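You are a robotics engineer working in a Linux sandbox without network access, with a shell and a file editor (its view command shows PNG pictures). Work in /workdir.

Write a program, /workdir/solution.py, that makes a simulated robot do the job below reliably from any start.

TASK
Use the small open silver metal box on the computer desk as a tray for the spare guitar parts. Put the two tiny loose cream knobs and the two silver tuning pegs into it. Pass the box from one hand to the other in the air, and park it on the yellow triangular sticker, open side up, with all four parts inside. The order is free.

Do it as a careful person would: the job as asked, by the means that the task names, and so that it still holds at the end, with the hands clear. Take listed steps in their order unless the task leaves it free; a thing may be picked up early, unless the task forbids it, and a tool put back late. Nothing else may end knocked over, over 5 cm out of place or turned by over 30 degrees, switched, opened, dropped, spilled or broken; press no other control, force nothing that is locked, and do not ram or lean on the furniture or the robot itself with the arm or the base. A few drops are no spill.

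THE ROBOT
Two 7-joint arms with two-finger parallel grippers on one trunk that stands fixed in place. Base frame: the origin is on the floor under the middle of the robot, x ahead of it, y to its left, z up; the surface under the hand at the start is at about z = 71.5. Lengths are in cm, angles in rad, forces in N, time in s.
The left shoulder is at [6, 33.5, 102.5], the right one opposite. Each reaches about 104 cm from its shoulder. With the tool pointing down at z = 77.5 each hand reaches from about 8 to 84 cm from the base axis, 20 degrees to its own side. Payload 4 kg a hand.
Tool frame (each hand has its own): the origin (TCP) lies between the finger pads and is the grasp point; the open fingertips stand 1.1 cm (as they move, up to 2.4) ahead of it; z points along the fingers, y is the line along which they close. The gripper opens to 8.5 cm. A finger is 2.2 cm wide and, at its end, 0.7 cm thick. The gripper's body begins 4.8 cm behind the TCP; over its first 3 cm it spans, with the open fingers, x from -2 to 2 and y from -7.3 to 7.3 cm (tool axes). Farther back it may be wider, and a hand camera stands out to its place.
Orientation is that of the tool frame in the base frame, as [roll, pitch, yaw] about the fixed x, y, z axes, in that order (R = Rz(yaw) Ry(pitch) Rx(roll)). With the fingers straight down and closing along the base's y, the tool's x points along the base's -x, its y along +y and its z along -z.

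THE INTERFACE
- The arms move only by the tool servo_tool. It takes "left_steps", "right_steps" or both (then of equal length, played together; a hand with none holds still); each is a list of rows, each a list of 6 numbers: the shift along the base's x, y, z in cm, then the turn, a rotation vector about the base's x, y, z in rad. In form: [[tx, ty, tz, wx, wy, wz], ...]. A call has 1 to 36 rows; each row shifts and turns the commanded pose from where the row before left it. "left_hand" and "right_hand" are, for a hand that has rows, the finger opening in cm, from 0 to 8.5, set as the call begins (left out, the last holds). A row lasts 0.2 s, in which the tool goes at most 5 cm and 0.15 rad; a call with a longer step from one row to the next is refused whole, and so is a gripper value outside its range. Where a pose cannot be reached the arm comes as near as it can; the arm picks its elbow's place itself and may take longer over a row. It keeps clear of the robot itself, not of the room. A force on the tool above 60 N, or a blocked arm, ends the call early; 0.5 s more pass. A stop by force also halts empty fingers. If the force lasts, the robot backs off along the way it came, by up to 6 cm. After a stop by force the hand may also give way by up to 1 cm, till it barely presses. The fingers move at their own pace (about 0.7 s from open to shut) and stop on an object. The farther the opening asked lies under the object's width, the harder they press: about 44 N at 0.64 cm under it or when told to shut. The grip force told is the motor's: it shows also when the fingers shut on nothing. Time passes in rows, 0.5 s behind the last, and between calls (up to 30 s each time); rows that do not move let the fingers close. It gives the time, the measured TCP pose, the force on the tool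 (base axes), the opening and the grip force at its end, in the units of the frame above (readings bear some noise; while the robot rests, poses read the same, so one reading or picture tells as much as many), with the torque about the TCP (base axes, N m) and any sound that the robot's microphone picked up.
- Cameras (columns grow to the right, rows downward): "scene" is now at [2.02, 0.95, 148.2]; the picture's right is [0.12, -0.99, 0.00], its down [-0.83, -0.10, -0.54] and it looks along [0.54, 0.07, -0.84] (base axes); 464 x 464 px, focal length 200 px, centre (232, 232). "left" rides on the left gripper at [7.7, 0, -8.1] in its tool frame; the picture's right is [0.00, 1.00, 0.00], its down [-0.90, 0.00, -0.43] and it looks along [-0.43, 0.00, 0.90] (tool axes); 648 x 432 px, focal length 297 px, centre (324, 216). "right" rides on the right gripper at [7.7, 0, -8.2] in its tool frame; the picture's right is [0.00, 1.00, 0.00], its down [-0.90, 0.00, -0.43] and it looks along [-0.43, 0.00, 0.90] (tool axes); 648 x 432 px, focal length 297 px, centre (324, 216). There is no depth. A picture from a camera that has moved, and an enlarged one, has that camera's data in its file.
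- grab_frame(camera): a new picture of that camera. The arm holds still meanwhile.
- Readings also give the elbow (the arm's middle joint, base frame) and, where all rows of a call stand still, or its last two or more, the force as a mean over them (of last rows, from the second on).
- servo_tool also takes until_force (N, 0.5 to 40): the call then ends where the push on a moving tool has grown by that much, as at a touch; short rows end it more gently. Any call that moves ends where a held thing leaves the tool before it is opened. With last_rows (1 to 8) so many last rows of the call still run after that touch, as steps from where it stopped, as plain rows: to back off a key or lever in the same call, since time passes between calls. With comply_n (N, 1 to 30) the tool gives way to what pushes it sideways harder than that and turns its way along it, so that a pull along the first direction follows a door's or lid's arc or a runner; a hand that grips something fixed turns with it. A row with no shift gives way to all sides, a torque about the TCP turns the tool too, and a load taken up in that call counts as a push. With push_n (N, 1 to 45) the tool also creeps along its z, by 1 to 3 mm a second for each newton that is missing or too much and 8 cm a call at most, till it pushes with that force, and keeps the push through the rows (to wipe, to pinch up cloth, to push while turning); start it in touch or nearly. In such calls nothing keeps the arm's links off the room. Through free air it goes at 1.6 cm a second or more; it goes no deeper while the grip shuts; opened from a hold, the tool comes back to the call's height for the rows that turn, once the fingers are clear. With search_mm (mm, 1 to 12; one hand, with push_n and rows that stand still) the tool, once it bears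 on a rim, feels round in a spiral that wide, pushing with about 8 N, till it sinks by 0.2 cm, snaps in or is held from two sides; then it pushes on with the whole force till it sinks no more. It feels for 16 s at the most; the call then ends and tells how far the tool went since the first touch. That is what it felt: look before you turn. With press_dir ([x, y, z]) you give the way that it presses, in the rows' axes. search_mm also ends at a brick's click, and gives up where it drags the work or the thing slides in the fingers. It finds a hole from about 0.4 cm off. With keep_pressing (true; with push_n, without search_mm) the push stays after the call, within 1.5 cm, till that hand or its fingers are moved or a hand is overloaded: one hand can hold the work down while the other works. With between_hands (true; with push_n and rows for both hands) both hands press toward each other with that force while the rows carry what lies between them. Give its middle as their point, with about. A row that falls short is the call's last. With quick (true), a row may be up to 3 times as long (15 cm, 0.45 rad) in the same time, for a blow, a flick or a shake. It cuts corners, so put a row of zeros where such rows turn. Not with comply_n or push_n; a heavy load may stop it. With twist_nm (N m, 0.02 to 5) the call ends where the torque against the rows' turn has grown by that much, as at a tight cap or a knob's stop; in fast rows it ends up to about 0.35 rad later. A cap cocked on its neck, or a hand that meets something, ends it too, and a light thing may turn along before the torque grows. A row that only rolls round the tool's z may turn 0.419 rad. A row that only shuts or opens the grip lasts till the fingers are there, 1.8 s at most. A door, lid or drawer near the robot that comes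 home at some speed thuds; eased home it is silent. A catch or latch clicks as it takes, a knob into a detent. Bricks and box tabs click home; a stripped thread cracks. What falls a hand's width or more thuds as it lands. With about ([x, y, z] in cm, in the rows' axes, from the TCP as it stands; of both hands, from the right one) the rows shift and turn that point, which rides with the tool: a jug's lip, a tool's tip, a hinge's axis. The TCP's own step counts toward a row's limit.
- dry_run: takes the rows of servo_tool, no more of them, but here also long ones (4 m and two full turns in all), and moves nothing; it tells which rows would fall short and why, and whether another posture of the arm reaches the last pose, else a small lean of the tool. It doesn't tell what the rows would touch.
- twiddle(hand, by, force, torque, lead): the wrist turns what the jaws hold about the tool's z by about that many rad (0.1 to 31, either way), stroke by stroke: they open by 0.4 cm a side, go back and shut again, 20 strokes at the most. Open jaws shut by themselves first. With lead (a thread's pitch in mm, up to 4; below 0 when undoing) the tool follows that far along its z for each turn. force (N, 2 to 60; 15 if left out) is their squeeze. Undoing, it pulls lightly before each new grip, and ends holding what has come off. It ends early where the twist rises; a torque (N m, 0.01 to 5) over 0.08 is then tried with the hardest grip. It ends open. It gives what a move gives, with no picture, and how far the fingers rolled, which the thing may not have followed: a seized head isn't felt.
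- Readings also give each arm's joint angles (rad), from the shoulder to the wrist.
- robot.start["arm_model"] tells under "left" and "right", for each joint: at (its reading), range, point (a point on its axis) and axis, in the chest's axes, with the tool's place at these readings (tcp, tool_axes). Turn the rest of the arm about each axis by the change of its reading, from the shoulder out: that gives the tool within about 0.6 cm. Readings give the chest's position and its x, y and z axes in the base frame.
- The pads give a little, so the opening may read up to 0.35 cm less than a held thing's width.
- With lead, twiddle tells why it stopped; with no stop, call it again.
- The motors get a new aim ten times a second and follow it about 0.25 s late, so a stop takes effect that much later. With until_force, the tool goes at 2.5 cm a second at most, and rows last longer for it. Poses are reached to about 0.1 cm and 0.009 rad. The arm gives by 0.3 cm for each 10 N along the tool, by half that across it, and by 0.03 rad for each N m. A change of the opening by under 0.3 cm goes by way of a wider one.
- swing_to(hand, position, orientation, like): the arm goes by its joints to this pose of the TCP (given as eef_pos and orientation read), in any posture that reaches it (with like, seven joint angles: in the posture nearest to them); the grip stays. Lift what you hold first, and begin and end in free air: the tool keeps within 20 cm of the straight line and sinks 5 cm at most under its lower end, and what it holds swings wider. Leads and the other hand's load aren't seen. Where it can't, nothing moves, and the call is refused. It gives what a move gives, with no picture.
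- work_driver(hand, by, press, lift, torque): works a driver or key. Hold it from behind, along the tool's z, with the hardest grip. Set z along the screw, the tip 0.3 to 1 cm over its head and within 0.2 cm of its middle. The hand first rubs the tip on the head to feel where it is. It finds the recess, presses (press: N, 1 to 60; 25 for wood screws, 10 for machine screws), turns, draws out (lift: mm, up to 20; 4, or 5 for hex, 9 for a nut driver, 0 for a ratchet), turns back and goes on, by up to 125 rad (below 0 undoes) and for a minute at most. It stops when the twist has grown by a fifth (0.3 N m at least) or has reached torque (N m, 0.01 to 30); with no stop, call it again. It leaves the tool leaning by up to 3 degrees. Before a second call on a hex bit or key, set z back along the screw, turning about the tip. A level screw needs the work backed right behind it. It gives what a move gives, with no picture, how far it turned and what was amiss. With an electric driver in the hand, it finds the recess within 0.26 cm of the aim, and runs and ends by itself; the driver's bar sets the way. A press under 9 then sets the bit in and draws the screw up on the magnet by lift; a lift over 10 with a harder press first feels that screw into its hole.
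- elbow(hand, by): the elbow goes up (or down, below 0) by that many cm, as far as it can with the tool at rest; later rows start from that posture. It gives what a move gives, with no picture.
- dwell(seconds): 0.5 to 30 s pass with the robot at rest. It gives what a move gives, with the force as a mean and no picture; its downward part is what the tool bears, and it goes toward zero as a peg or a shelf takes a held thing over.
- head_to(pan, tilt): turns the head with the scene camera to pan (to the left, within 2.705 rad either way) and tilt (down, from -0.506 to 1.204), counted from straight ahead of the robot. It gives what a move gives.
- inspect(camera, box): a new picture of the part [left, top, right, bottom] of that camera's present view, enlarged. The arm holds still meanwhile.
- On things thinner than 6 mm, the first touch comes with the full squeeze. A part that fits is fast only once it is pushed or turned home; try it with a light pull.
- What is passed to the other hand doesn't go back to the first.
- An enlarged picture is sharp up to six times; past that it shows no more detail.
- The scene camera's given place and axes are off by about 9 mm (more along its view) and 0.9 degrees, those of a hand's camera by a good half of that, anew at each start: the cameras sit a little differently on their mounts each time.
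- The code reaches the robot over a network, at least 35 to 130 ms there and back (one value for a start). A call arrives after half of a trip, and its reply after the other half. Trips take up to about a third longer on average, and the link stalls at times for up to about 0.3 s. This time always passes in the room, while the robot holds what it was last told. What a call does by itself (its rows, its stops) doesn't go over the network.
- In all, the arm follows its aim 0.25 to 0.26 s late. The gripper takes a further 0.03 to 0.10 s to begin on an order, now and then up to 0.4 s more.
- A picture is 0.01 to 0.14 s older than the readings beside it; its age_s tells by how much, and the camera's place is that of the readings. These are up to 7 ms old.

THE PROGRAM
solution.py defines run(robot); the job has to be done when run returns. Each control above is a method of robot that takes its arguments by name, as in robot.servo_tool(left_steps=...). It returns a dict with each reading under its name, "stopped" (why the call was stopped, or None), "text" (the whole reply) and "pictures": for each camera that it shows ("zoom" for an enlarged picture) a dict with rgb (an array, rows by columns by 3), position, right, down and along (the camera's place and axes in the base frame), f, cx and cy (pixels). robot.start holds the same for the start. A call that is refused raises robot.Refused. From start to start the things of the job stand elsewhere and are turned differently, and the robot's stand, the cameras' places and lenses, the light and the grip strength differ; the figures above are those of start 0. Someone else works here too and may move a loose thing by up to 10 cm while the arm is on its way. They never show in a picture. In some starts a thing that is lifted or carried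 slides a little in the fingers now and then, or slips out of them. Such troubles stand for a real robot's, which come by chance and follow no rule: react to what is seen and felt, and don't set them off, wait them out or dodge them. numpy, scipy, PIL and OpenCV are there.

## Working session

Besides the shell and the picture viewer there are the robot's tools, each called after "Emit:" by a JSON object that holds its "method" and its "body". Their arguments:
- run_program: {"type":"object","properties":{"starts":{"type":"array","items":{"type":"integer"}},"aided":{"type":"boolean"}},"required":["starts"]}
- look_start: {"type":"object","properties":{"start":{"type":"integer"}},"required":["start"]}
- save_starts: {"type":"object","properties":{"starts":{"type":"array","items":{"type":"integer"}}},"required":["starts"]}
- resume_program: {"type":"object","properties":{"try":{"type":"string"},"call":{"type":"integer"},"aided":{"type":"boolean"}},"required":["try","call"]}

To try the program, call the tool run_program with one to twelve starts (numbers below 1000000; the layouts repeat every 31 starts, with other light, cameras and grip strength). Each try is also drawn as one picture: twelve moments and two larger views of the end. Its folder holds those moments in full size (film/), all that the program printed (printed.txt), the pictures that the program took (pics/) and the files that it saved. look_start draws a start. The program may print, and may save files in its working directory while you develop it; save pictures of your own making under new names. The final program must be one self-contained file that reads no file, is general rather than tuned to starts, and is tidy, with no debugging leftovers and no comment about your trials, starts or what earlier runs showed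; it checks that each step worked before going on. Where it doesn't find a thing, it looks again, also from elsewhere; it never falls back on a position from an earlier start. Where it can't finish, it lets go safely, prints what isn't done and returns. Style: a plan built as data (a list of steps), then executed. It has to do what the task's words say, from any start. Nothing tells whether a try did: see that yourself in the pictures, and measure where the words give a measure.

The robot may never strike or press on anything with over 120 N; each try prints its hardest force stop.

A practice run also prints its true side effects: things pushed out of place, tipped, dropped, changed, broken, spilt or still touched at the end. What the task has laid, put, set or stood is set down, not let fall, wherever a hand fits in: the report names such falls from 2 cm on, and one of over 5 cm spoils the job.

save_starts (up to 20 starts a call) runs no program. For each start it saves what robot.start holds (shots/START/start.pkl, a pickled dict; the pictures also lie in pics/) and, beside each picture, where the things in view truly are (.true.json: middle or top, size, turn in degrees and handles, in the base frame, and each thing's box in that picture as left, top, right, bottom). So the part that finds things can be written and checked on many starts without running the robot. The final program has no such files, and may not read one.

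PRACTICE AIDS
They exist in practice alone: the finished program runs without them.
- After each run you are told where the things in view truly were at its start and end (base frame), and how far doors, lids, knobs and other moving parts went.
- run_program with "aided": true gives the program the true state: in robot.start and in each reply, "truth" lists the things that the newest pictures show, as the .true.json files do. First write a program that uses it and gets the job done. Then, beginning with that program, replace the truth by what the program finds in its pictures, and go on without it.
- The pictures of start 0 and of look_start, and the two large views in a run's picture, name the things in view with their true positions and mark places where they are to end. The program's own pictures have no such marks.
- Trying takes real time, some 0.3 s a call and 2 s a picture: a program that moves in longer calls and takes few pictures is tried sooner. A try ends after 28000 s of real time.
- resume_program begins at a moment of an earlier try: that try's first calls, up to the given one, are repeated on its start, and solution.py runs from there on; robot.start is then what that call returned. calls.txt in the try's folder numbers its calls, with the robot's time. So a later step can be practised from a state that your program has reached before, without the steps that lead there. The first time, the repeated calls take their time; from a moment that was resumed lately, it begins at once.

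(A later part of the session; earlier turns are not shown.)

```bash
cd /workdir; cat src/40_grasps.py src/45_paths.py src/50_body.py
```

```text
# ---------------------------------------------------------------- ways to hold things

@dataclass
class Grip:
    """Where the pads meet a thing, in its frame. Without an axis they close across its z from any side."""
    point: tuple
    axis: tuple
    width: float
    opening: float
    depth: float        # how far the pads' lowest corner goes below the point
    cost: float = 0.0
    offsets: tuple = (0.0,)


GRIPS = {
    "knob": [Grip((0, 0, 1.2), None, 1.1, opening, 0.65, cost, (0, -0.3, 0.3, -0.55, 0.55))
             for opening, cost in ((3.0, 0), (2.2, 0.5))],
    "peg": [Grip((-1.1, 0, 0.75), (0, 1, 0), 1.7, 3.6, 0.5, 0.5),
            Grip((0, 0, 0.75), (1, 0, 0), 4.3, 6.0, 0.5, 1.5),
            Grip((-1.05, 0, 2.2), None, 0.6, 2.6, 0.8)],
    "box": [Grip((x, 0, 2.4), (0, 1, 0), BOX_WIDTH, 8.5, 1.3, 0.1 * abs(x)) for x in (-4.2, -3, 0, 3, 4.2)]
    + [Grip((s * (BOX_LENGTH - WALL) / 2, 0, 2.5), (1, 0, 0), WALL, 2.6, 1.1, 2.0) for s in (-1, 1)]
    + [Grip((x, s * (BOX_WIDTH - WALL) / 2, 2.5), (0, 1, 0), WALL, 2.6, 1.1, 2.5)
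       for x in (-3, 0, 3) for s in (-1, 1)],
}
TILTS = (0, 10, 20, 28, 35, 42, 48, 54)


@dataclass
class Grasp:
    tool: np.ndarray
    grip: Grip
    cost: float


def tool_for(point, azimuth, tilt, flipped, width, depth, offset=0.0):
    """The tool pose that puts the middle of the pads' level chord on a point, `depth` over their lowest corner."""
    axes = aim(azimuth, tilt, flipped)
    t = np.radians(max(tilt, 0.01))
    ahead = about_z(azimuth)[:, 0]
    front = min(depth / np.tan(t), (2 * PAD_HALF - depth * np.sin(t)) / np.cos(t))
    corner = point - depth * UP + (offset - (front - depth * np.tan(t)) / 2) * ahead
    tip = corner + PAD_HALF * (np.cos(t) * ahead + np.sin(t) * UP)
    return pose(tip - tip_reach(width) * axes[:, 2], axes)


def grasps_of(thing):
    """For each grip that suits the way the thing lies, its grasps from all sides."""
    axes = thing.frame[:3, :3]
    ground = carry(thing.frame, thing.balls()[:, :3])[:, 2].min()
    for grip in GRIPS[thing.kind]:
        if grip.axis is None and abs(axes[2, 2]) > 0.9:
            azimuths = np.arange(0, 360, 10)
        else:
            closing = unit(np.cross(UP, axes[:, 2])) if grip.axis is None else axes @ grip.axis
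            if abs(closing[2]) > 0.35:
                continue
            azimuths = heading(closing) + np.array([-90, 90])
        point = carry(thing.frame, grip.point)
        depth = min(grip.depth, point[2] - ground - 0.25)
        yield grip, [Grasp(tool_for(point, azimuth, tilt, flipped, grip.width, depth, offset), grip,
                           grip.cost + (tilt / 40) ** 2 + 0.3 * flipped + 4 * offset ** 2 + abs(offset))
                     for azimuth, tilt, flipped, offset
                     in itertools.product(azimuths, TILTS, (False, True), grip.offsets)]


def shortfall(clearance, wanted):
    """A cost that grows from 0 to 1 as a clearance shrinks from what is wanted to nothing."""
    return np.maximum(1 - clearance / wanted, 0) ** 2


# ---------------------------------------------------------------- ways through the room

class PathFinder:
    """Finds a way through joint space that keeps an arm clear, and what it carries low over clear ground."""
    SWEEP = np.array([60, 70, 45, 50, 25, 33, 10.0])    # cm that the hand moves for a radian of each joint

    def __init__(self, arm, balls, obstacles, desk, load, random):
        self.arm, self.balls, self.obstacles, self.desk, self.load, self.random = arm, balls, obstacles, desk, load, random
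        self.ground = Obstacles([solid.within(desk) for solid in CLEAR_GROUND])
        self.ends = self.at_ends = self.margin = None

    def plan(self, start, goal):
        """The postures to swing through."""
        self.ends = np.array([start, goal])
        self.at_ends = self.arm.clearance(self.ends, self.balls, self.obstacles)
        ways = []
        for sketch in [[start, goal]] + [[start, via, goal] for via in self.low_passes()] + [None] * 3:
            if sketch is None and ways:
                break
            self.margin = 1.8
            path = sketch or self.search(start, goal)
            self.margin = 1.2
            if path:
                relaxed, cost = self.relax(path)
                if all(map(self.free, relaxed, relaxed[1:])):
                    ways.append((cost, relaxed))
                elif sketch is None:
                    ways.append((np.inf, np.vstack([self.line(a, b, 6)[:-1] for a, b in zip(path, path[1:])] + [goal])))
        if not ways:
            raise Trouble("no free way for the arm")
        return self.corners(min(ways, key=lambda way: way[0])[1], 7 if self.load else 60)[1:]

    def room(self, joints):
        """Positive where the arm keeps its margin, which shrinks towards ends that are tighter themselves."""
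        near_ends = (0.8 * self.at_ends - 0.15 + 0.06 * self.length(joints[:, None], self.ends)).min(1)
        return self.arm.clearance(joints, self.balls, self.obstacles) - np.minimum(self.margin, near_ends)

    def strain(self, joints):
        tools, links, gaps = self.arm.gaps(joints, self.balls, self.obstacles)
        pressure = np.hstack([shortfall(links, 5.5), shortfall(gaps, np.where(self.balls[:, 3] > 0, 3.6, 3.0))])
        total = 25 * np.linalg.norm(pressure, axis=1) + 3 * shortfall(self.arm.slack(joints), 0.3)
        if self.load:
            away = self.ground.distance(carry(tools, [self.load.frame[:3, 3]]))[:, 0]
            total += 1.0 * np.hypot(np.maximum(away - 2.5, 0), 1)
            if self.load.thing.kind == "box":
                total += 300 * (1 - tools[:, 2, :3] @ self.load.up)
        return total

    def low_passes(self):
        """Postures half way along a long carry that hold the load just over the front strip of the desk."""
        ends = carry(np.linalg.inv(self.desk), self.arm.forward(self.ends)[0][:, :3, 3])
        if not self.load or self.load.thing.kind == "box" or np.linalg.norm(ends[1] - ends[0]) < 25:
            return []
        passes = []
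        for x in (2, 9, 15):
            place = carry(self.desk, (x, ends[:, 1].mean(), 6))
            joints = np.vstack([self.arm.postures(pose(place, aim(azimuth, tilt)))
                                for azimuth in range(0, 360, 30) for tilt in (-15, 0, 15, 35)])
            if len(joints):
                costs = 10 * self.strain(joints) + 0.003 * (self.length(joints[:, None], self.ends) ** 2).sum(1)
                passes.append((costs.min(), joints[np.argmin(costs)]))
        return [joints for _, joints in sorted(passes, key=lambda option: option[0])[:2]]

    def length(self, a, b):
        return np.linalg.norm((a - b) * self.SWEEP, axis=-1)

    def line(self, a, b, step=1.2):
        return np.linspace(a, b, int(self.length(a, b) / step) + 2)

    def free(self, a, b):
        line = self.line(a, b)
        return all(self.room(part).min() > 0 for part in (line[3::7], line) if len(part))

    def extend(self, tree, goal, limit):
        """Grows a tree of (joints, parent) towards a goal; tells whether it grew and whether it arrived."""
        near = int(np.argmin(self.length(np.array([node for node, _ in tree]), goal)))
        line = self.line(tree[near][0], goal)
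        count = 1
        while count < min(len(line), limit):
            blocked = self.room(line[count:count + 10]) <= 0
            count += int(np.argmax(blocked)) if blocked.any() else len(blocked)
            if blocked.any():
                break
        if count > 2 or count == len(line):
            tree.append((line[count - 1], near))
        return count > 2 or count == len(line), count == len(line)

    def search(self, start, goal, rounds=600):
        if self.free(start, goal):
            return [start, goal]
        trees = [[(start, None)], [(goal, None)]]
        for i in range(rounds):
            spread = self.random.choice((0.15, 0.3, 0.6)) * (1 + 2 * i / rounds)
            sample = start + self.random.uniform(-0.1, 1.1) * (goal - start) + self.random.normal(0, spread, 7)
            sample = np.clip(sample, self.arm.low + 0.1, self.arm.high - 0.1)
            mine, other = trees[i % 2], trees[1 - i % 2]
            if self.extend(mine, sample, 21)[0] and self.extend(other, mine[-1][0], np.inf)[1]:
                return self.shorten(self.branch(trees[0])[::-1] + self.branch(trees[1])[1:])
        return None

    @staticmethod
    def branch(tree):
        nodes, index = [], len(tree) - 1
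        while index is not None:
            node, index = tree[index]
            nodes.append(node)
        return nodes

    def shorten(self, path):
        for i in range(60):
            if len(path) > 2:
                a, b = sorted(self.random.choice(len(path) - 1, 2, replace=False))
                cut = [path[k] + self.random.uniform() * (path[k + 1] - path[k]) for k in (a, b)]
                if self.free(*cut):
                    path = path[:a + 1] + cut + path[b + 1:]
            if i % 20 == 19:
                kept = [0]
                while kept[-1] < len(path) - 1:
                    later = range(len(path) - 1, kept[-1] + 1, -1)
                    kept.append(next((k for k in later if self.free(path[kept[-1]], path[k])), kept[-1] + 1))
                path = [path[k] for k in kept]
        return path

    def spaced(self, path, step):
        marks = np.r_[0, np.cumsum(self.length(np.array(path[1:]), np.array(path[:-1])))]
        even = np.linspace(0, marks[-1], int(np.clip(marks[-1] / step, 3, 50)) + 1)
        return np.column_stack([np.interp(even, marks, column) for column in np.transpose(path)])

    def relax(self, path):
        """Lets a path settle like an elastic band to the least strain along its length; tells that cost too."""
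        probes = np.vstack([np.zeros(7), 0.05 * np.eye(7)])

        def cost(flat):
            nodes = np.vstack([band[0], flat.reshape(-1, 7), band[-1]])
            steps = np.diff(nodes, axis=0)
            lengths = np.linalg.norm(steps, axis=1, keepdims=True) + 1e-6
            middles = (nodes[1:] + nodes[:-1])[:, None] / 2
            strains = 1 + self.strain(((middles + probes) / self.SWEEP).reshape(-1, 7)).reshape(-1, 8)
            push = lengths * (strains[:, 1:] - strains[:, :1]) / 0.05 / 2
            pull = steps * (strains[:, :1] / lengths + 2 * stiffness)
            slope = push[1:] + push[:-1] + pull[:-1] - pull[1:]
            return (strains[:, :1] * lengths + stiffness * lengths ** 2).sum(), slope.ravel()

        last, stiffness = np.inf, 0.15
        for _ in range(10):
            band = self.spaced(path, 6) * self.SWEEP
            low = np.maximum(band[1:-1] - 5, (self.arm.low + 0.1) * self.SWEEP).ravel()
            high = np.minimum(band[1:-1] + 5, (self.arm.high - 0.1) * self.SWEEP).ravel()
            result = minimize(cost, band[1:-1].ravel(), jac=True, method="L-BFGS-B", options={"maxfun": 10},
                              bounds=np.column_stack([low, np.maximum(low, high)]))
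            path = np.vstack([band[0], result.x.reshape(-1, 7), band[-1]]) / self.SWEEP
            if result.fun > 0.97 * last:
                break
            last = result.fun
        return path, result.fun

    def corners(self, path, stride):
        """Fewer postures for the same way, between which the tool goes `stride` at most, nearly straight."""
        path = np.array(path)
        track = self.arm.forward(path)[0][:, :3, 3]

        def direct(i, k):
            line = self.line(path[i], path[k])
            places = self.arm.forward(line)[0][:, :3, 3]
            return (self.length(path[i:k, None], line).min(1).max() < 3 and np.abs(path[k] - path[i]).max() < 2
                    and np.linalg.norm(track[k] - track[i]) < stride
                    and np.linalg.norm(places - np.linspace(track[i], track[k], len(line)), axis=1).max() < 10
                    and places[:, 2].min() > min(track[i, 2], track[k, 2]) - 2 and self.free(path[i], path[k]))

        kept = [0]
        while kept[-1] < len(path) - 1:
            end = kept[-1] + 1
            while end < len(path) - 1 and direct(kept[-1], end + 1):
                end += 1
            kept.append(end)
        return path[kept]


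# ---------------------------------------------------------------- moving

@dataclass
class Load:
    """A held thing: its frame and what was up as it lay, both in tool axes, and its width in the fingers."""
    thing: Thing
    frame: np.ndarray
    up: np.ndarray
    grip: Grip
    width: float

    @classmethod
    def taken(cls, thing, tool, grip):
        return cls(thing, np.linalg.inv(tool) @ thing.frame, tool[2, :3], grip, grip.width)

    def balls(self):
        balls = self.thing.balls()
        return np.column_stack([carry(self.frame, balls[:, :3]), balls[:, 3]])


@dataclass
class Routes:
    """The postures from which an arm can follow a chain of straight moves, and where each one ends."""
    first: np.ndarray
    last: np.ndarray
    cost: np.ndarray

    def __len__(self):
        return len(self.cost)

    def costs_from(self, joints):
        return self.cost + np.linalg.norm((self.first - np.asarray(joints)[..., None, :]) * JOINT_COST, axis=-1)

    def best(self, joints, then=None):
        """The best first posture when coming from `joints`, with an eye on the routes that follow."""
        costs = self.costs_from(joints)
        if then is not None:
            costs = costs + 2 * then.costs_from(self.last).min(1)
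        return self.first[np.argmin(costs)]


JOINT_COST = np.array([1, 1.2, 0.8, 1, 0.7, 0.8, 0.6])
REST = {"left": (26, 47, 112), "right": (26, -47, 114)}


class Body:
    """The robot, what it holds, what it knows to stand around it, and its collision-free moves."""

    def __init__(self, robot):
        self.robot, self.state = robot, robot.start
        self.arms = {hand: Arm(robot.start, hand) for hand in HANDS}
        self.loads = dict.fromkeys(HANDS)
        self.desk = None
        self.things = []
        self.random = np.random.default_rng(0)

    def call(self, control, **arguments):
        try:
            reply = getattr(self.robot, control)(**arguments)
        except self.robot.Refused as refusal:
            raise Trouble(f"{control} was refused: {refusal}") from None
        if "left_eef_pos" in reply:
            self.state = reply
        return reply

    def tool(self, hand):
        axes = Rotation.from_euler("xyz", self.state[f"{hand}_orientation"]).as_matrix()
        return pose(self.state[f"{hand}_eef_pos"], axes)

    def joints(self, hand):
        return np.array(self.state[f"{hand}_joint angles"])

    def opening(self, hand):
        return float(np.clip(self.state[f"{hand}_width"], 0, 8.5))

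    # What is in the way.

    def furniture(self):
        return [solid.within(self.desk) for solid in FURNITURE]

    def loose(self, but=()):
        held = [load.thing for load in self.loads.values() if load]
        return [s for thing in self.things if thing not in but and thing not in held for s in thing.solids()]

    def other_arm(self, hand):
        other = OTHER[hand]
        solids = self.arms[other].solids(self.joints(other), self.opening(other))
        load = self.loads[other]
        return solids + (Thing(load.thing.kind, self.tool(other) @ load.frame).solids() if load else [])

    def obstacles(self, hand):
        return Obstacles(self.furniture() + TRUNK + self.loose() + self.other_arm(hand))

    def balls(self, hand):
        balls, load = hand_balls(self.opening(hand), fine=False), self.loads[hand]
        return np.vstack([balls, load.balls()]) if load else balls

    def routes(self, hand, poses, beside=()):
        """The postures from which straight moves through these poses keep the arm's links clear."""
        arm = self.arms[hand]
        first = arm.postures(poses[0]) if arm.reaches(np.array(poses)).all() else np.empty((0, 7))
        if not len(first):
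            return Routes(first, first, np.empty(0))
        obstacles = Obstacles(self.furniture() + TRUNK + list(beside))
        joints, good = first, np.ones(len(first), bool)
        slack, room = np.full((2, len(first)), np.inf)
        for target in poses:
            joints, reached = arm.follow(joints, target)
            tools, points, _ = arm.forward(joints)
            centres, radii = arm.link_balls(points)
            room = np.minimum(room, (obstacles.distance(centres) - radii).min(1))
            slack = np.minimum(slack, arm.slack(joints))
            good &= reached
        good &= (room > 0.7) & (slack > 0.08) & (obstacles.clearance(np.array(poses), HAND_BODY).min() > 0.2)
        cost = 3 * shortfall(room, 5) + 3 * shortfall(slack, 0.45) + (np.maximum(140 - points[:, 3, 2], 0) / 25) ** 2
        return Routes(first[good], joints[good], cost[good])

    # Moves.

    def check_loads(self, reply):
        for hand, load in self.loads.items():
            if load and self.opening(hand) < load.width - max(0.35 * load.width, 0.12):
                self.loads[hand] = None
                raise Slipped(f"the {load.thing.kind} slipped out of the {hand} hand")

    def line(self, hand, target, step=1.5, touch=None):
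        """A straight move. With `touch` (N) it ends at a contact and tells whether there was one."""
        shift, turn = gap(self.tool(hand), target)
        rows = int(min(max(np.linalg.norm(shift) / step, np.linalg.norm(turn) / 0.06) + 1, 36))
        guard = {"until_force": touch} if touch else {}
        reply = self.call("servo_tool", **{f"{hand}_steps": [(np.r_[shift, turn] / rows).tolist()] * rows}, **guard)
        self.check_loads(reply)
        if reply["stopped"] and touch:
            return True
        shift, turn = gap(self.tool(hand), target)
        if np.linalg.norm(shift) > 0.8 or np.linalg.norm(turn) > 0.08:
            raise Trouble(f"the {hand} hand fell short of its aim ({reply['stopped']})")
        return False

    def fingers(self, hand, opening):
        self.call("servo_tool", **{f"{hand}_steps": [[0.0] * 6] * 2, f"{hand}_hand": float(np.clip(opening, 0, 8.5))})

    def swing(self, hand, joints):
        (tool,), _, _ = self.arms[hand].forward(joints)
        reply = self.call("swing_to", hand=hand, position=tool[:3, 3].tolist(), like=joints.tolist(),
                          orientation=Rotation.from_matrix(tool[:3, :3]).as_euler("xyz").tolist())
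        self.check_loads(reply)
        if np.linalg.norm(gap(self.tool(hand), tool)[0]) > 1.5:
            raise Trouble(f"the {hand} arm did not arrive ({reply['stopped']})")

    def travel(self, hand, goal):
        """Takes the arm to a posture round everything that is known; with a load, slowly and low over clear ground."""
        start, load = self.joints(hand), self.loads[hand]
        if np.abs(goal - start).max() > 0.01:
            finder = PathFinder(self.arms[hand], self.balls(hand), self.obstacles(hand), self.desk, load, self.random)
            for joints in finder.plan(start, goal):
                self.swing(hand, joints)

    def rest(self, hand):
        """Takes a hand out of the way, to the robot's own side."""
        if np.linalg.norm(self.tool(hand)[:3, 3] - REST[hand]) > 2:
            options = [self.routes(hand, [pose(REST[hand], aim(azimuth, 0))]) for azimuth in range(0, 360, 60)]
            routes = min(filter(len, options), key=lambda option: option.costs_from(self.joints(hand)).min())
            self.travel(hand, routes.best(self.joints(hand)))
```

```bash
cd /workdir; cat src/60_planner.py src/62_views.py
```

```text
# ---------------------------------------------------------------- choosing poses

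STANDOFF = 8.0      # how far before a thing the hand stops for a last look
HOVER = 5.0         # how high over its place a thing is brought before it is lowered
PASS_HEIGHT = 6.0
RELEASE = 0.7       # how much the fingers open inside the box


@dataclass
class Pick:
    hand: str
    grasp: Grasp
    lift: list          # shifts from the grasp, one after the other
    posture: np.ndarray


@dataclass
class Meeting:
    """A pass of the box: the giver's posture, and the taker's grasp in the box's frame."""
    posture: np.ndarray
    grasp: Grasp


def along(a, b, count):
    return np.array([shifted(a, share * (b[:3, 3] - a[:3, 3])) for share in np.linspace(0, 1, count)])


def inside(box, thing):
    x, y, z = carry(np.linalg.inv(box.frame), carry(thing.frame, (0, 0, 0.6)))
    return abs(x) < BOX_LENGTH / 2 and abs(y) < BOX_WIDTH / 2 and 0 < z < BOX_HEIGHT


class Planner:
    """Picks, from many candidates, the poses that leave the most room and that the arms can reach."""

    def __init__(self, body):
        self.body = body

    def clear_grasps(self, thing):
        """The grasps that the hand can get to without touching anything, best first."""
        body = self.body
        furniture = Obstacles(body.furniture() + TRUNK)
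        neighbours = body.loose(but=[thing])
        graze = 0.25 if thing.kind == "knob" else -0.1
        found = []
        for grip, grasps in grasps_of(thing):
            tools, costs = np.array([g.tool for g in grasps]), np.array([g.cost for g in grasps])
            kept = np.flatnonzero(np.any([arm.reaches(tools) for arm in body.arms.values()], 0))
            wide, shut = finger_balls(grip.opening), finger_balls(grip.width)
            upper = np.vstack([HAND_BODY, wide[wide[:, 3] > 0]])
            checks = [(furniture, upper, (0, 3, 5.5, STANDOFF), 0.5, 2.0, 3), (furniture, wide, (0,), 0.1, 0.2, 1),
                      (furniture, wide, (3, 5.5, STANDOFF), 0.5, 1.5, 1),
                      (Obstacles(thing.solids()), wide, (0, 1.5), 0.2, 0.5, 1)]
            if neighbours:
                checks += [(Obstacles(neighbours), np.vstack([HAND_BODY, wide]), (0, 1, 2.5, 5), -graze, 0.8, 2),
                           (Obstacles(neighbours), shut, (0,), -graze, 0.6, 2)]
            for obstacles, balls, backs, least, wanted, weight in checks:
                room = np.min([obstacles.clearance(backed(tools[kept], back), balls) for back in backs], 0)
                costs[kept] += weight * shortfall(room, wanted)
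                kept = kept[room > least]
            found += [Grasp(tools[i], grip, costs[i]) for i in kept]
        return sorted(found, key=lambda grasp: grasp.cost)

    def lift(self, thing, grasp):
        """Shifts that take the thing off its place: straight up where there is room, else up and back."""
        obstacles = Obstacles(self.body.furniture() + TRUNK + self.body.loose(but=[thing]))
        load = Load.taken(thing, grasp.tool, grasp.grip)
        balls = np.vstack([hand_balls(grasp.grip.width), load.balls()])
        back = -grasp.tool[:3, 2]
        level = unit(back * (1, 1, 0))
        first = 1.0 * UP
        options = [4.5 * UP, 3.5 * UP + 2 * level, 2.5 * UP + 3.5 * level, 6 * back, 1.5 * UP + 6 * level, 9 * back]
        rooms = np.array([obstacles.clearance(along(shifted(grasp.tool, first), shifted(grasp.tool, end), 5), balls)
                          for end in options])
        merit = np.minimum(rooms[:, -1], 2) + np.minimum(rooms.min(1), 0.7) - 0.05 * np.arange(len(options))
        best = int(np.argmax(merit))
        if rooms[best, -1] < 1.0 or rooms[best].min() < -0.25:
            return None
        return [first, options[best]] if best else [options[best]]

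    def pick(self, thing, hands, sequel):
        """The best pick for which `sequel(hand, load)` finds routes that go on from it."""
        body, best, lowest, extras = self.body, None, np.inf, {}
        for grasp in self.clear_grasps(thing):
            if grasp.cost + 1.0 > lowest:
                break
            load = Load.taken(thing, grasp.tool, grasp.grip)
            poses = [backed(grasp.tool, STANDOFF), grasp.tool]
            attitude = grasp.tool[2, :3] if grasp.grip.axis is None else load.frame[:3].ravel()
            for hand in hands:
                alike = (hand, grasp.grip.width, *np.round(attitude, 1))
                if grasp.cost + extras.get(alike, 0) + 0.5 > lowest or extras.get(alike) == np.inf:
                    continue
                lift = body.arms[hand].reaches(np.array(poses)).all() and self.lift(thing, grasp)
                routes = body.routes(hand, poses + [shifted(grasp.tool, lift[-1])]) if lift else ()
                if not len(routes):
                    continue
                then, cost = sequel(hand, load)[:2]
                extras[alike] = cost + (then.cost.min() if len(then) else 0)
                if len(then):
                    cost += grasp.cost + (routes.cost + 0.4 * then.costs_from(routes.last).min(1)).min()
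                    if cost < lowest:
                        best, lowest = Pick(hand, grasp, lift, routes.best(body.joints(hand), then)), cost
        if best is None:
            raise Trouble(f"no way to take the {thing.kind}")
        return best

    def park(self, hand, load, spot):
        """The routes, cost and tool pose for setting the box down on a spot, pointing at the right shoulder."""
        body = self.body
        bearing = heading(spot - body.arms["right"].shoulder)
        turns = np.arange(-90, 270, 10)
        boxes = np.array([pose(spot, about_z(bearing + turn)) for turn in turns])
        tools = boxes @ np.linalg.inv(load.frame)
        around = Obstacles(body.furniture()[1:] + body.loose(but=[load.thing]))
        box_room = around.clearance(boxes, load.thing.balls())
        hand_room = np.min([around.clearance(t, hand_balls(load.grip.opening))
                            for t in (tools, backed(tools, 3), shifted(tools, HOVER * UP))], 0)
        costs = 6 * np.sin(np.radians(turns)) ** 2 + 8 * shortfall(box_room, 4) + 3 * shortfall(hand_room, 2)
        for i in np.argsort(costs):
            if box_room[i] > 0.5 and hand_room[i] > 0.4:
                routes = body.routes(hand, [shifted(tools[i], HOVER * UP), tools[i], backed(tools[i], 6)])
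                if len(routes) and routes.cost.min() < 3:
                    return routes, costs[i], tools[i]
        return (), np.inf, None

    def meeting(self, giver, load, spot):
        """The giver's routes, the cost and the taker's grasp for a pass in the air over the free desk."""
        body, taker = self.body, OTHER[giver]
        box, giving = Thing("box", np.eye(4)), np.linalg.inv(load.frame)
        hand = Obstacles([s for back in (0, 3, 6) for s in hand_solids(backed(giving, back), load.grip.opening)])
        takes = []
        for grip, grasps in grasps_of(box):
            tools = np.array([g.tool for g in grasps])
            room = np.min([hand.clearance(backed(tools, back), hand_balls(grip.opening)) for back in (0, 3)], 0)
            own = Obstacles(box.solids()).clearance(tools, finger_balls(grip.opening))
            takes += [Grasp(g.tool, grip, g.cost + 5 * shortfall(r, 3.5))
                      for g, r, o in zip(grasps, room, own) if r > 1.2 and o > 0.3]
        sites = [(x, y, turn) for x in (7, 10) for y in (-10, -16, -22) for turn in range(0, 360, 15)]
        boxes = body.desk @ np.array([pose((x, y, PASS_HEIGHT), about_z(turn)) for x, y, turn in sites])
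        around = Obstacles(body.furniture() + TRUNK + body.loose(but=[load.thing]))

        def room_for(tools, opening):
            balls = hand_balls(opening, fine=False)
            return np.min([around.clearance(backed(tools, back), balls) for back in (0, STANDOFF)], 0)

        def strain(arm, tools):
            line = tools[:, :3, 3] - arm.wrist * tools[:, :3, 2] - arm.shoulder
            return (np.where(arm.reaches(tools), 0, np.inf) + ((np.linalg.norm(line, axis=1) - 52) / 18) ** 2
                    - 1.5 * (unit(line) * tools[:, :3, 2]).sum(1))

        room = np.minimum(room_for(boxes @ giving, load.grip.opening), around.clearance(boxes, box.balls()))
        site_costs = np.where(room > 2.5, strain(body.arms[giver], boxes @ giving), np.inf)
        for take in sorted(takes, key=lambda grasp: grasp.cost)[:8]:
            taken = Load(load.thing, np.linalg.inv(take.tool), take.tool[2, :3], take.grip, take.grip.width)
            parking, park_cost, _ = self.park(taker, taken, spot)
            if not len(parking):
                continue
            tools = boxes @ take.tool
            costs = np.where(room_for(tools, take.grip.opening) > 2.5,
                             site_costs + strain(body.arms[taker], tools), np.inf)
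            for i in np.argsort(costs)[:min(4, np.isfinite(costs).sum())]:
                gives = body.routes(giver, [boxes[i] @ giving, backed(boxes[i] @ giving, STANDOFF)],
                                    hand_solids(tools[i], take.grip.opening))
                if not len(gives):
                    continue
                arm = body.arms[giver].solids(gives.first[np.argmin(gives.cost)], load.grip.width)
                takings = body.routes(taker, [backed(tools[i], STANDOFF), tools[i]], arm)
                if len(takings):
                    cost = take.cost + park_cost + (takings.cost + 0.4 * parking.costs_from(takings.last).min(1)).min()
                    return gives, cost, take
        return (), np.inf, None

    def drop(self, hand, load, box):
        """The routes, cost and tool pose for setting a part down inside the box, packed towards its ends."""
        body, arm = self.body, self.body.arms[hand]
        held, fingers = load.balls(), finger_balls(load.width + RELEASE)
        natural = np.degrees(np.arccos(np.clip(-load.up[2], -1, 1)))
        outward = np.sign(box.frame[:3, 0] @ (box.place - body.arms["right"].shoulder))
        end = outward if load.thing.kind == "knob" else -outward
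        spots = np.array([(x, y, WALL + 0.1) for x in np.arange(-4.5, 4.6, 0.3) for y in (-1.2, -0.5, 0, 0.5, 1.2)])
        tools, costs = [], []
        for azimuth, tilt, flipped in itertools.product(range(0, 360, 15), {round(natural), 0, 15, 28, 40}, (0, 1)):
            axes = aim(heading(box.frame[:3, 0]) + azimuth, tilt, flipped)
            points = held[:, :3] @ axes.T
            origin = -(points.min(0) + points.max(0)) / 2
            origin[2] = -min(points[:, 2].min(), (fingers[:, :3] @ axes.T)[:, 2].min() - 0.1)
            tipped = np.degrees(np.arccos(np.clip(axes[2] @ load.up, -1, 1)))
            if tipped < 30 and tilt < 60 and arm.reaches(pose(box.place + origin + HOVER * UP, axes)):
                tools.append(shifted(np.tile(pose(origin, axes), (len(spots), 1, 1)), carry(box.frame, spots)))
                costs.append((tipped / 15) ** 2 + 0.5 * (4.5 - end * spots[:, 0]))
        if not tools:
            return (), np.inf, None
        tools, costs = np.concatenate(tools), np.concatenate(costs)
        near = [s for thing in body.things if thing not in (box, load.thing) and inside(box, thing)
                for s in thing.solids()] + box.solids()[:4]
        shadows = Obstacles([Solid(s.frame, (*s.half[:2], 9), s.pad, s.round) if lean(s.frame) < 10 else s
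                             for s in near])
        room = shadows.clearance(tools, held)
        fits = room > 0.15
        falls = np.array([0, 0.6, 1.1])
        tools = np.concatenate([shifted(tools[fits], fall * UP) for fall in falls])
        costs = ((costs + 2 * shortfall(room, 0.5))[fits] + 1.5 * falls[:, None]).ravel()
        balls = np.vstack([HAND_BODY, fingers])
        walls, furniture = Obstacles(near), Obstacles(body.furniture()[1:] + body.loose(but=[load.thing]))
        order, best, failed = np.argsort(costs), ((), np.inf, None), set()
        for chunk in np.array_split(order, len(order) // 400 + 1):
            if not len(chunk) or costs[chunk[0]] > best[1]:
                break
            chunk = chunk[walls.clearance(tools[chunk], fingers[::4]) > 0.2]
            room = walls.clearance(tools[chunk], balls)
            chunk, room = chunk[room > 0.2], room[room > 0.2]
            for cost, i in sorted(zip(costs[chunk] + 3 * shortfall(room, 0.7), chunk)):
                way, track = tools[i][:3, :3].tobytes(), along(tools[i], shifted(tools[i], HOVER * UP), 6)
                if cost < best[1] and way not in failed and furniture.clearance(track, balls).min() > 0.2:
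                    routes = body.routes(hand, [track[-1], tools[i]])
                    if len(routes) and routes.cost.min() < 4:
                        best = routes, cost, tools[i]
                    else:
                        failed.add(way)
        return best


# ---------------------------------------------------------------- pictures

CAMERA = pose((7.7, 0, -8.1), np.array([(0, 1, 0), (-0.903, 0, -0.43), (-0.43, 0, 0.903)]).T)


def blurred(image, sigma):
    return cv2.GaussianBlur(image, (0, 0), sigma)


def plane_grid(frame, xs, ys, z, step):
    """Points of a level plane, as rows of equal x in a frame."""
    x, y = np.meshgrid(np.arange(*xs, step), np.arange(*ys, step), indexing="ij")
    return carry(frame, np.dstack([x, y, np.full_like(x, z)]))


class View:
    """A picture with its camera's pose, which can be corrected for the way the camera sits on its mount."""

    def __init__(self, rgb, focal, centre, frame, hand=None, screens=None):
        self.rgb, self.focal, self.centre, self.hand, self.screens = rgb, focal, centre, hand, screens
        self.told = self.frame = frame
        self.wood = 0.9

    @classmethod
    def of(cls, picture, hand, screens):
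        frame = pose(picture["position"], np.column_stack([picture[key] for key in ("right", "down", "along")]))
        return cls(picture["rgb"], picture["f"], np.array([picture["cx"], picture["cy"]]) - 0.5, frame, hand, screens)

    @property
    def eye(self):
        return self.frame[:3, 3]

    def mount(self, error):
        self.frame = self.told @ pose(error[:3], Rotation.from_rotvec(error[3:6]).as_matrix())
        return self

    def project(self, points):
        local = (points - self.eye) @ self.frame[:3, :3]
        return local[..., :2] / np.maximum(local[..., 2:], 1e-3) * self.focal + self.centre

    def on_plane(self, pixels, z):
        flat = (pixels - self.centre) / self.focal
        rays = np.concatenate([flat, np.ones_like(flat[..., :1])], -1) @ self.frame[:3, :3].T
        return self.eye + rays * (z - self.eye[2]) / rays[..., 2:]

    def scale(self, point):
        """Pixels for a cm at a point."""
        return self.focal / max((point - self.eye) @ self.frame[:3, 2], 1)

    def frames(self, points, border=3):
        pixels = self.project(points)
        return ((pixels > border) & (pixels < np.array(self.rgb.shape[1::-1]) - border)).all(-1)

    def shows(self, points):
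        """Which points lie in the picture with nothing known in front of them."""
        shown = self.frames(points)
        if self.screens and shown.any():
            shown[shown] = ~self.screens.hide(points[shown], self.eye)
        return shown

    def sample(self, image, points):
        """The values of an image of this view at a table of points."""
        pixels = np.clip(self.project(points), -1e4, 1e4).astype(np.float32)
        return cv2.remap(image, pixels, None, cv2.INTER_LINEAR, borderMode=cv2.BORDER_REPLICATE)

    def logs(self, sigma):
        """The smoothed logarithms of the colours, in which shade is only an offset."""
        return np.log(blurred(self.rgb.astype(np.float32), sigma) + 10)

    def warmth(self, sigma=0.6):
        logs = self.logs(sigma)
        return logs[..., 0] - logs[..., 2]

    def paleness(self):
        """1 on metal and on cream, 0 on wood, in its shade too, and on black."""
        light = blurred(self.rgb[..., 1].astype(np.float32), 0.6)
        return np.clip((self.wood - 0.06 - self.warmth()) / 0.4, 0, 1) * np.clip((light - 25) / 35, 0, 1)


def texture_matches(views, grid, reach):
    """Rows of two views' numbers and the pixels where they show the same patch of a plane."""
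    textures, shown, half, matches = [], [], 14, []
    for view in views:
        flat = view.sample(view.logs(0.5).mean(2), grid)
        textures.append(blurred(flat, 1) - blurred(flat, 4))
        shown.append(ndimage.minimum_filter(view.shows(grid[::7, ::7]), 5))
    far = half + reach
    for (a, b), i, j in itertools.product(itertools.combinations(range(len(views)), 2),
                                          range(far, grid.shape[0] - far, 14), range(far, grid.shape[1] - far, 14)):
        patch = textures[a][i - half:i + half + 1, j - half:j + half + 1]
        if shown[a][i // 7, j // 7] and shown[b][i // 7, j // 7] and 0.005 < patch.std() < 0.06:
            fit = cv2.matchTemplate(textures[b][i - far:i + far + 1, j - far:j + far + 1], patch, cv2.TM_CCOEFF_NORMED)
            u, v = np.unravel_index(fit.argmax(), fit.shape)
            if fit[u, v] > 0.7 and 0 < min(u, v) and max(u, v) < 2 * reach:
                sides = np.array([fit[u - 1:u + 2:2, v], fit[u, v - 1:v + 2:2]])
                bends = 2 * fit[u, v] - sides.sum(1)
                if bends.min() > 0.02:
                    shift = np.array([u, v]) - reach + (sides[:, 1] - sides[:, 0]) / (2 * bends)
                    there = grid[i, j] + shift @ (np.array([grid[1, 0], grid[0, 1]]) - grid[0, 0])
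                    matches.append((a, b, *views[a].project(grid[i, j]), *views[b].project(there)))
    return np.array(matches).reshape(-1, 6)


def calibrate(views, desk):
    """The error of a camera's mount (shift, turn) and the desk's height, from the wood's grain in several views."""
    found = np.r_[np.zeros(6), desk[2, 3]]
    for reach in (20, 6):
        grid = plane_grid(desk, (-5, 20), (-90, 2), found[6] - desk[2, 3], 0.12)
        matches = texture_matches([view.mount(found) for view in views], grid, reach)
        if len(matches) < 40:
            raise Trouble("too little of the desk was seen to set the camera")

        def misfit(values):
            gaps = np.zeros((len(matches), 3))
            for number, view in enumerate(views):
                first, second = matches[:, 0] == number, matches[:, 1] == number
                gaps[first] += view.mount(values).on_plane(matches[first, 2:4], values[6])
                gaps[second] -= view.on_plane(matches[second, 4:6], values[6])
            return np.r_[gaps[:, :2].ravel() / 0.05, values[:3], values[3:6] / 0.02]

        for tolerance in (5, 1):
            found = least_squares(misfit, found, loss="cauchy", f_scale=tolerance, x_scale=[1] * 3 + [0.02] * 3 + [1]).x
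    for view in views:
        view.mount(found)
    return found[:6], found[6]
```

```bash
cd /workdir; cat src/63_fit.py src/65_look.py src/80_job.py
```

```text
# ---------------------------------------------------------------- fitting outlines to pictures

def box_rim(z, corner=0.6):
    return np.array([(*(np.sign(way) * (BOX_LENGTH / 2 - corner, BOX_WIDTH / 2 - corner) + corner * way), z)
                     for way in ring(20) @ about_z(9)[:2, :2]])


# Each kind's outline is that of convex clouds of points, swollen by a radius.
CLOUDS = {kind: [(outline_points(solid), solid.pad) for solid in solids] for kind, solids in SHAPES.items()}
CLOUDS["box"] = [(box_rim(BOX_HEIGHT - 0.05), 0), (np.vstack([box_rim(0.2), box_rim(BOX_HEIGHT - 0.05)]), 0)]
INSIDES = {kind: Obstacles(solids) for kind, solids in SHAPES.items()}


def contour(thing, eye, step):
    """Points along the outlines of a thing that an eye sees, and their outward normals, in the thing's frame."""
    eye = carry(np.linalg.inv(thing.frame), eye)
    along = unit(UP - eye)
    right = unit(np.cross(along, (0.31, 0.53, 0.79)))
    across = np.array([right, np.cross(along, right)])
    points, normals = [], []
    for cloud, radius in CLOUDS[thing.kind]:
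        if radius:
            cloud = (cloud[:, None] + radius * ring(12) @ across).reshape(-1, 3)
        flat = (cloud - eye) @ across.T / ((cloud - eye) @ along)[:, None] * np.linalg.norm(eye)
        hull = cv2.convexHull(flat.astype(np.float32), returnPoints=False)[:, 0]
        hull = np.r_[hull, hull[0]]
        marks = np.r_[0, np.cumsum(np.linalg.norm(np.diff(flat[hull], axis=0), axis=1))]
        even = np.arange(step / 2, marks[-1], step)
        points.append(np.column_stack([np.interp(even, marks, column) for column in cloud[hull].T]))
        normals.append(unit(np.cross(np.diff(cloud[hull], axis=0)[np.searchsorted(marks, even) - 1], points[-1] - eye)))
    points, normals = np.vstack(points), np.vstack(normals)
    sight = points[:, None] + np.array([0.1, 0.35, 0.7, 1.1, 1.6])[:, None] * unit(eye - points)[:, None]
    seen = INSIDES[thing.kind].distance(sight).min(1) > -0.1
    return points[seen], normals[seen]


class Window(View):
    """The surroundings of a place in a view, with the slope of paleness and the direction of edges at one blur."""

    def __init__(self, view, place, radius, blur):
        pixel, along = blur / 1.5, unit(place - view.eye)
        right = unit(np.cross(view.frame[:3, 1], along))
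        down = np.cross(along, right)
        steps = np.arange(-radius, radius, pixel)
        points = place + steps[:, None] * right + steps[:, None, None] * down
        rgb = view.sample(blurred(view.rgb.astype(np.float32), max(0.4 * pixel * view.scale(place), 0.3)), points)
        super().__init__(rgb, np.linalg.norm(place - view.eye) / pixel, np.full(2, radius / pixel),
                         pose(view.eye, np.column_stack([right, down, along])))
        self.wood, self.blur = view.wood, blur
        few = cv2.resize(points, (22, 22))
        self.clear = cv2.resize(np.float32(view.shows(few + 2.5 * unit(view.eye - few))), rgb.shape[:2])
        fall_y, fall_x = np.gradient(-3.8 * blurred(self.paleness(), 1.5))
        dy, dx = np.gradient(self.logs(0.7), axis=(0, 1))
        energy = blurred((dx * dx + dy * dy).mean(2), 1) + 0.04 ** 2
        ways = [blurred(part.mean(2), 1) / energy for part in (dx * dx - dy * dy, 2 * dx * dy)]
        self.features = np.dstack([fall_x, fall_y, *[blurred(way, 0.8) for way in ways]]).astype(np.float32)

    def votes(self, thing, frames):
        """The support that this window gives to each of some frames near the thing's, and how much of it shows."""
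        points, normals = contour(thing, self.eye, max(1.5 * self.blur, 0.3 if thing.kind == "box" else 0.12))
        at = carry(thing.frame, points)
        x, y = unit(self.project(carry(thing.frame, points + 0.01 * normals)) - self.project(at)).T
        clear = (self.sample(self.clear, at[None])[0] > 0.9) & self.frames(at, 1)
        weights = np.column_stack([x, y, x * x - y * y, 2 * x * y]) * clear[:, None] / len(points)
        return np.einsum("fpc,pc->f", self.sample(self.features, carry(frames, points)), weights), clear.mean()


def support(windows, thing, frames):
    """How well each frame agrees with the pictures: about 0 by chance and 1 for a sharp, pale outline."""
    votes, shares = zip(*[window.votes(thing, frames) for window in windows])
    return np.sum(votes, 0) / max(sum(shares), 0.45)


def nudges(frame, shifts, turns, axes=np.eye(3)[:2], spin=UP, pivot=None):
    """The frames got by each pair of shifts along two axes and each turn (degrees) about a third."""
    pivot = frame[:3, 3] if pivot is None else pivot
    moves = np.array(list(itertools.product(shifts, repeat=2))) @ axes
    turned = [pose(pivot, Rotation.from_rotvec(np.radians(turn) * spin).as_matrix()) @ shifted(frame, -pivot)
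              for turn in turns]
    return np.concatenate([shifted(np.tile(one, (len(moves), 1, 1)), moves) for one in turned])


RADIUS = {"box": 7.2, "peg": 2.7, "knob": 1.4}
BLURS = {"box": (0.5, 0.22, 0.1), "peg": (0.25, 0.12, 0.06), "knob": (0.2, 0.1, 0.05)}


def fit(views, kind, seeds, reach, **freedom):
    """The thing that agrees best with the views, within `reach` of one of the seed frames, and its support."""
    middle = np.mean([carry(seed, UP) for seed in seeds], 0)
    views = [view for view in views if view.frames(middle, -0.6 * RADIUS[kind] * view.scale(middle))]
    ranked = [(0.0, seed) for seed in seeds]
    for level, blur in enumerate(BLURS[kind]):
        windows = [Window(view, middle, RADIUS[kind] + reach + 1, blur) for view in views]
        windows = [window for window in windows if window.clear.mean() > 0.15]
        if not windows:
            return Thing(kind, seeds[0]), 0.0
        turn = np.degrees(blur / RADIUS[kind])
        grids = [(np.arange(-reach, reach + 0.01, blur), [0])] if level == 0 else []
        grids += [(size * blur * np.arange(-2, 3), size * turn * np.arange(-2, 3)) for size in (0.7, 0.25)[:level + 1]]
        for shifts, turns in grids:
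            frames = [nudges(frame, shifts, turns, **freedom) for _, frame in ranked]
            scores = [support(windows, Thing(kind, frame), near) for (_, frame), near in zip(ranked, frames)]
            ranked = sorted(((score.max(), near[score.argmax()]) for score, near in zip(scores, frames)),
                            key=lambda entry: -entry[0])[:(10, 3, 1)[level]]
    return Thing(kind, ranked[0][1]), ranked[0][0]


def turned(kind, place, axes=np.eye(3)):
    """Seed frames for a thing that rests at a place with any heading."""
    low = Thing(kind, pose(axes=axes)).bottom()
    middle = axes @ UP * (1, 1, 0)
    headings = [0] if kind == "knob" and abs(axes[2, 2]) > 0.9 else range(0, 180 if kind == "box" else 360, 15)
    return [pose(place, about_z(angle)) @ pose(-middle - low * UP, axes) for angle in headings]


# ---------------------------------------------------------------- where to look from

# Looks at the front strip of the desk: target (desk frame), azimuth, tilt and distance.
SURVEY = {
    "right": [((8, -62, 0), 0, 0, 34), ((8, -55, 0), 35, 10, 28), ((8, -44, 0), 0, 25, 28), ((8, -50, 0), -30, 5, 26)],
    "left": [((9, -14, 0), 0, -15, 30), ((8, -18, 0), 30, 5, 26), ((8, -32, 0), -10, 25, 28), ((8, -25, 0), -35, 5, 28)],
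}


def viewpoint(body, hand, target, azimuth, tilt, distance):
    """A posture that points the hand's camera at a target with nothing between, about as wished."""
    options = list(itertools.product((0, -15, 15, -30, 30, -50, 50, -75, 75), (0, -12, 12, 25, 40), (0, 4, 9, 16)))
    costs = np.array([abs(a) / 15 + abs(t) / 12 + d / 5 for a, t, d in options])
    tools = []
    for a, t, d in options:
        axes = aim(azimuth + a, tilt + t)
        tools.append(pose(target - axes @ (CAMERA[:3, 3] + (distance + d) * CAMERA[:3, 2]), axes))
    tools, obstacles = np.array(tools), body.obstacles(hand)
    eyes = carry(tools, [CAMERA[:3, 3]])
    sight = Obstacles(body.furniture()[1:]).distance(eyes + np.linspace(0, 0.85, 20)[:, None] * (target - eyes))
    costs += 8 * shortfall(np.maximum(sight.min(1), -0.5), 2.0)
    usable = (obstacles.clearance(tools, body.balls(hand)) > 2) & body.arms[hand].reaches(tools)
    for i in np.argsort(costs):
        routes = body.routes(hand, [tools[i]], body.other_arm(hand)) if usable[i] else ()
        if len(routes) and routes.cost.min() < 3:
            return routes.best(body.joints(hand))
    return None


# ---------------------------------------------------------------- the job

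class Job:
    """The steps of the plan. Each one checks its result and can be begun again after trouble."""

    def __init__(self, robot):
        self.body = Body(robot)
        self.planner = Planner(self.body)
        self.eyes = Eyes(self.body)
        self.passed = False

    @property
    def box(self):
        return next(thing for thing in self.body.things if thing.kind == "box")

    def holder(self, kind):
        return next((hand for hand, load in self.body.loads.items() if load and load.thing.kind == kind), None)

    def stowed(self, kind):
        return [thing for thing in self.body.things if thing.kind == kind and inside(self.box, thing)]

    # Parts of steps.

    def close_on(self, hand, thing, tool, grip):
        """Moves in from the standoff, shuts the fingers and checks that they hold the thing."""
        body = self.body
        body.line(hand, backed(tool, STANDOFF / 2))
        blocked = body.line(hand, tool, step=0.5, touch=6) and np.linalg.norm(gap(body.tool(hand), tool)[0]) > 0.4
        if not blocked:
            body.fingers(hand, 0)
        width = body.opening(hand)
        if blocked or not grip.width - 0.5 < width < grip.width + 0.7:
            body.fingers(hand, grip.opening)
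            body.line(hand, backed(body.tool(hand), STANDOFF))
            raise Trouble(f"the {hand} hand " + ("was blocked" if blocked else f"shut to {width:.2f} cm")
                          + f" at the {thing.kind}")
        body.loads[hand] = Load.taken(thing, tool, grip)
        body.loads[hand].width = width

    def take(self, thing, hands, sequel):
        """Picks a thing up, after a last look at it from close by. Tells which hand holds it."""
        body = self.body
        for _ in range(4):
            pick = self.planner.pick(thing, hands, sequel)
            hand, grip, before = pick.hand, pick.grasp.grip, thing.frame
            body.rest(OTHER[hand])
            body.fingers(hand, grip.opening)
            body.travel(hand, pick.posture)
            if not self.eyes.check(hand, thing):
                raise Trouble(f"the {thing.kind} is no longer where it was seen")
            if grip.axis is None:
                tool = shifted(pick.grasp.tool, carry(thing.frame, grip.point) - carry(before, grip.point))
            else:
                tool = thing.frame @ np.linalg.inv(before) @ pick.grasp.tool
            shift, turn = gap(pick.grasp.tool, tool)
            if np.linalg.norm(shift) < 0.5 and np.linalg.norm(turn) < 0.1:
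                self.close_on(hand, thing, tool, grip)
                for shift in pick.lift:
                    body.line(hand, shifted(tool, shift), step=0.8)
                return hand
        raise Trouble(f"the {thing.kind} does not stay in place")

    def let_go(self, hand, opening):
        body, load = self.body, self.body.loads[hand]
        load.thing.frame = body.tool(hand) @ load.frame
        body.loads[hand] = None
        body.fingers(hand, opening)

    # Steps.

    def look_around(self):
        self.eyes.survey()

    def pass_box(self):
        body, planner, spot = self.body, self.planner, self.eyes.sticker
        giver = self.holder("box") or self.take(
            self.eyes.find("box"), ["right"], lambda hand, load: planner.meeting(hand, load, spot))
        taker, load = OTHER[giver], body.loads[giver]
        self.eyes.check_load(giver, giver)
        routes, _, take = planner.meeting(giver, load, spot)
        if take is None:
            raise Trouble("no place to pass the box")
        body.travel(giver, routes.best(body.joints(giver)))
        tool = body.tool(giver) @ load.frame @ take.tool
        routes = body.routes(taker, [backed(tool, STANDOFF), tool], body.other_arm(taker))
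        if not len(routes):
            raise Trouble("the box is out of the other hand's reach")
        body.fingers(taker, take.grip.opening)
        taken = Load(load.thing, np.linalg.inv(take.tool), UP, take.grip, take.grip.width)
        body.travel(taker, routes.best(body.joints(taker), planner.park(taker, taken, spot)[0] or None))
        self.eyes.check_load(taker, giver)
        load.thing.frame = body.tool(giver) @ load.frame
        self.close_on(taker, load.thing, load.thing.frame @ take.tool, take.grip)
        self.let_go(giver, load.grip.opening)
        self.passed = True
        body.line(giver, backed(body.tool(giver), STANDOFF))

    def park_box(self):
        body, planner, spot = self.body, self.planner, self.eyes.sticker
        hand = self.holder("box") or self.take(
            self.eyes.find("box"), ["left"], lambda hand, load: planner.park(hand, load, spot))
        load = body.loads[hand]
        self.eyes.check_load(hand, hand)
        routes, _, tool = planner.park(hand, load, spot)
        if tool is None:
            raise Trouble("no room for the box on the sticker")
        body.rest(OTHER[hand])
        body.travel(hand, routes.best(body.joints(hand)))
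        body.line(hand, shifted(tool, 1.5 * UP))
        body.line(hand, shifted(tool, -0.6 * UP), step=0.2, touch=4)
        self.let_go(hand, load.grip.opening)
        load.thing.frame = tool @ load.frame
        body.line(hand, backed(body.tool(hand), STANDOFF))
        if not self.eyes.check(hand, load.thing) or np.linalg.norm(load.thing.place - spot) > 1.5:
            raise Trouble("the box does not stand on the sticker")

    def stow(self, kind, count):
        """Puts parts of a kind into the box till it holds `count` of them."""
        body, planner, box = self.body, self.planner, self.box
        while len(self.stowed(kind)) < count or self.holder(kind):
            hand = self.holder(kind) or self.take(
                self.eyes.find(kind), HANDS, lambda hand, load: planner.drop(hand, load, box))
            load = body.loads[hand]
            routes, _, tool = planner.drop(hand, load, box)
            if tool is None:
                raise Trouble(f"no room for the {kind} in the box")
            body.travel(hand, routes.best(body.joints(hand)))
            self.eyes.check(hand, box)
            body.line(hand, tool, step=0.5, touch=4)
            self.let_go(hand, load.width + RELEASE)
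            body.line(hand, shifted(tool, HOVER * UP), step=0.8)
            self.eyes.check(hand, load.thing)

    def clear_hands(self):
        for hand in HANDS:
            self.body.rest(hand)


PLAN = [
    ("find the desk and the things on it", Job.look_around, ()),
    ("pass the box from the right hand to the left", Job.pass_box, ()),
    ("park the box on the sticker", Job.park_box, ()),
    ("put the first knob into the box", Job.stow, ("knob", 1)),
    ("put the second knob into the box", Job.stow, ("knob", 2)),
    ("put the first peg into the box", Job.stow, ("peg", 1)),
    ("put the second peg into the box", Job.stow, ("peg", 2)),
    ("take the hands away", Job.clear_hands, ()),
]
ATTEMPTS = 4


def run(robot):
    job = Job(robot)
    for name, step, arguments in PLAN:
        for _ in range(ATTEMPTS):
            try:
                step(job, *arguments)
                print("done:", name)
                break
            except Trouble as trouble:
                print(f"trouble ({name}): {trouble}")
        else:
            print("not done:", name)
            return
```

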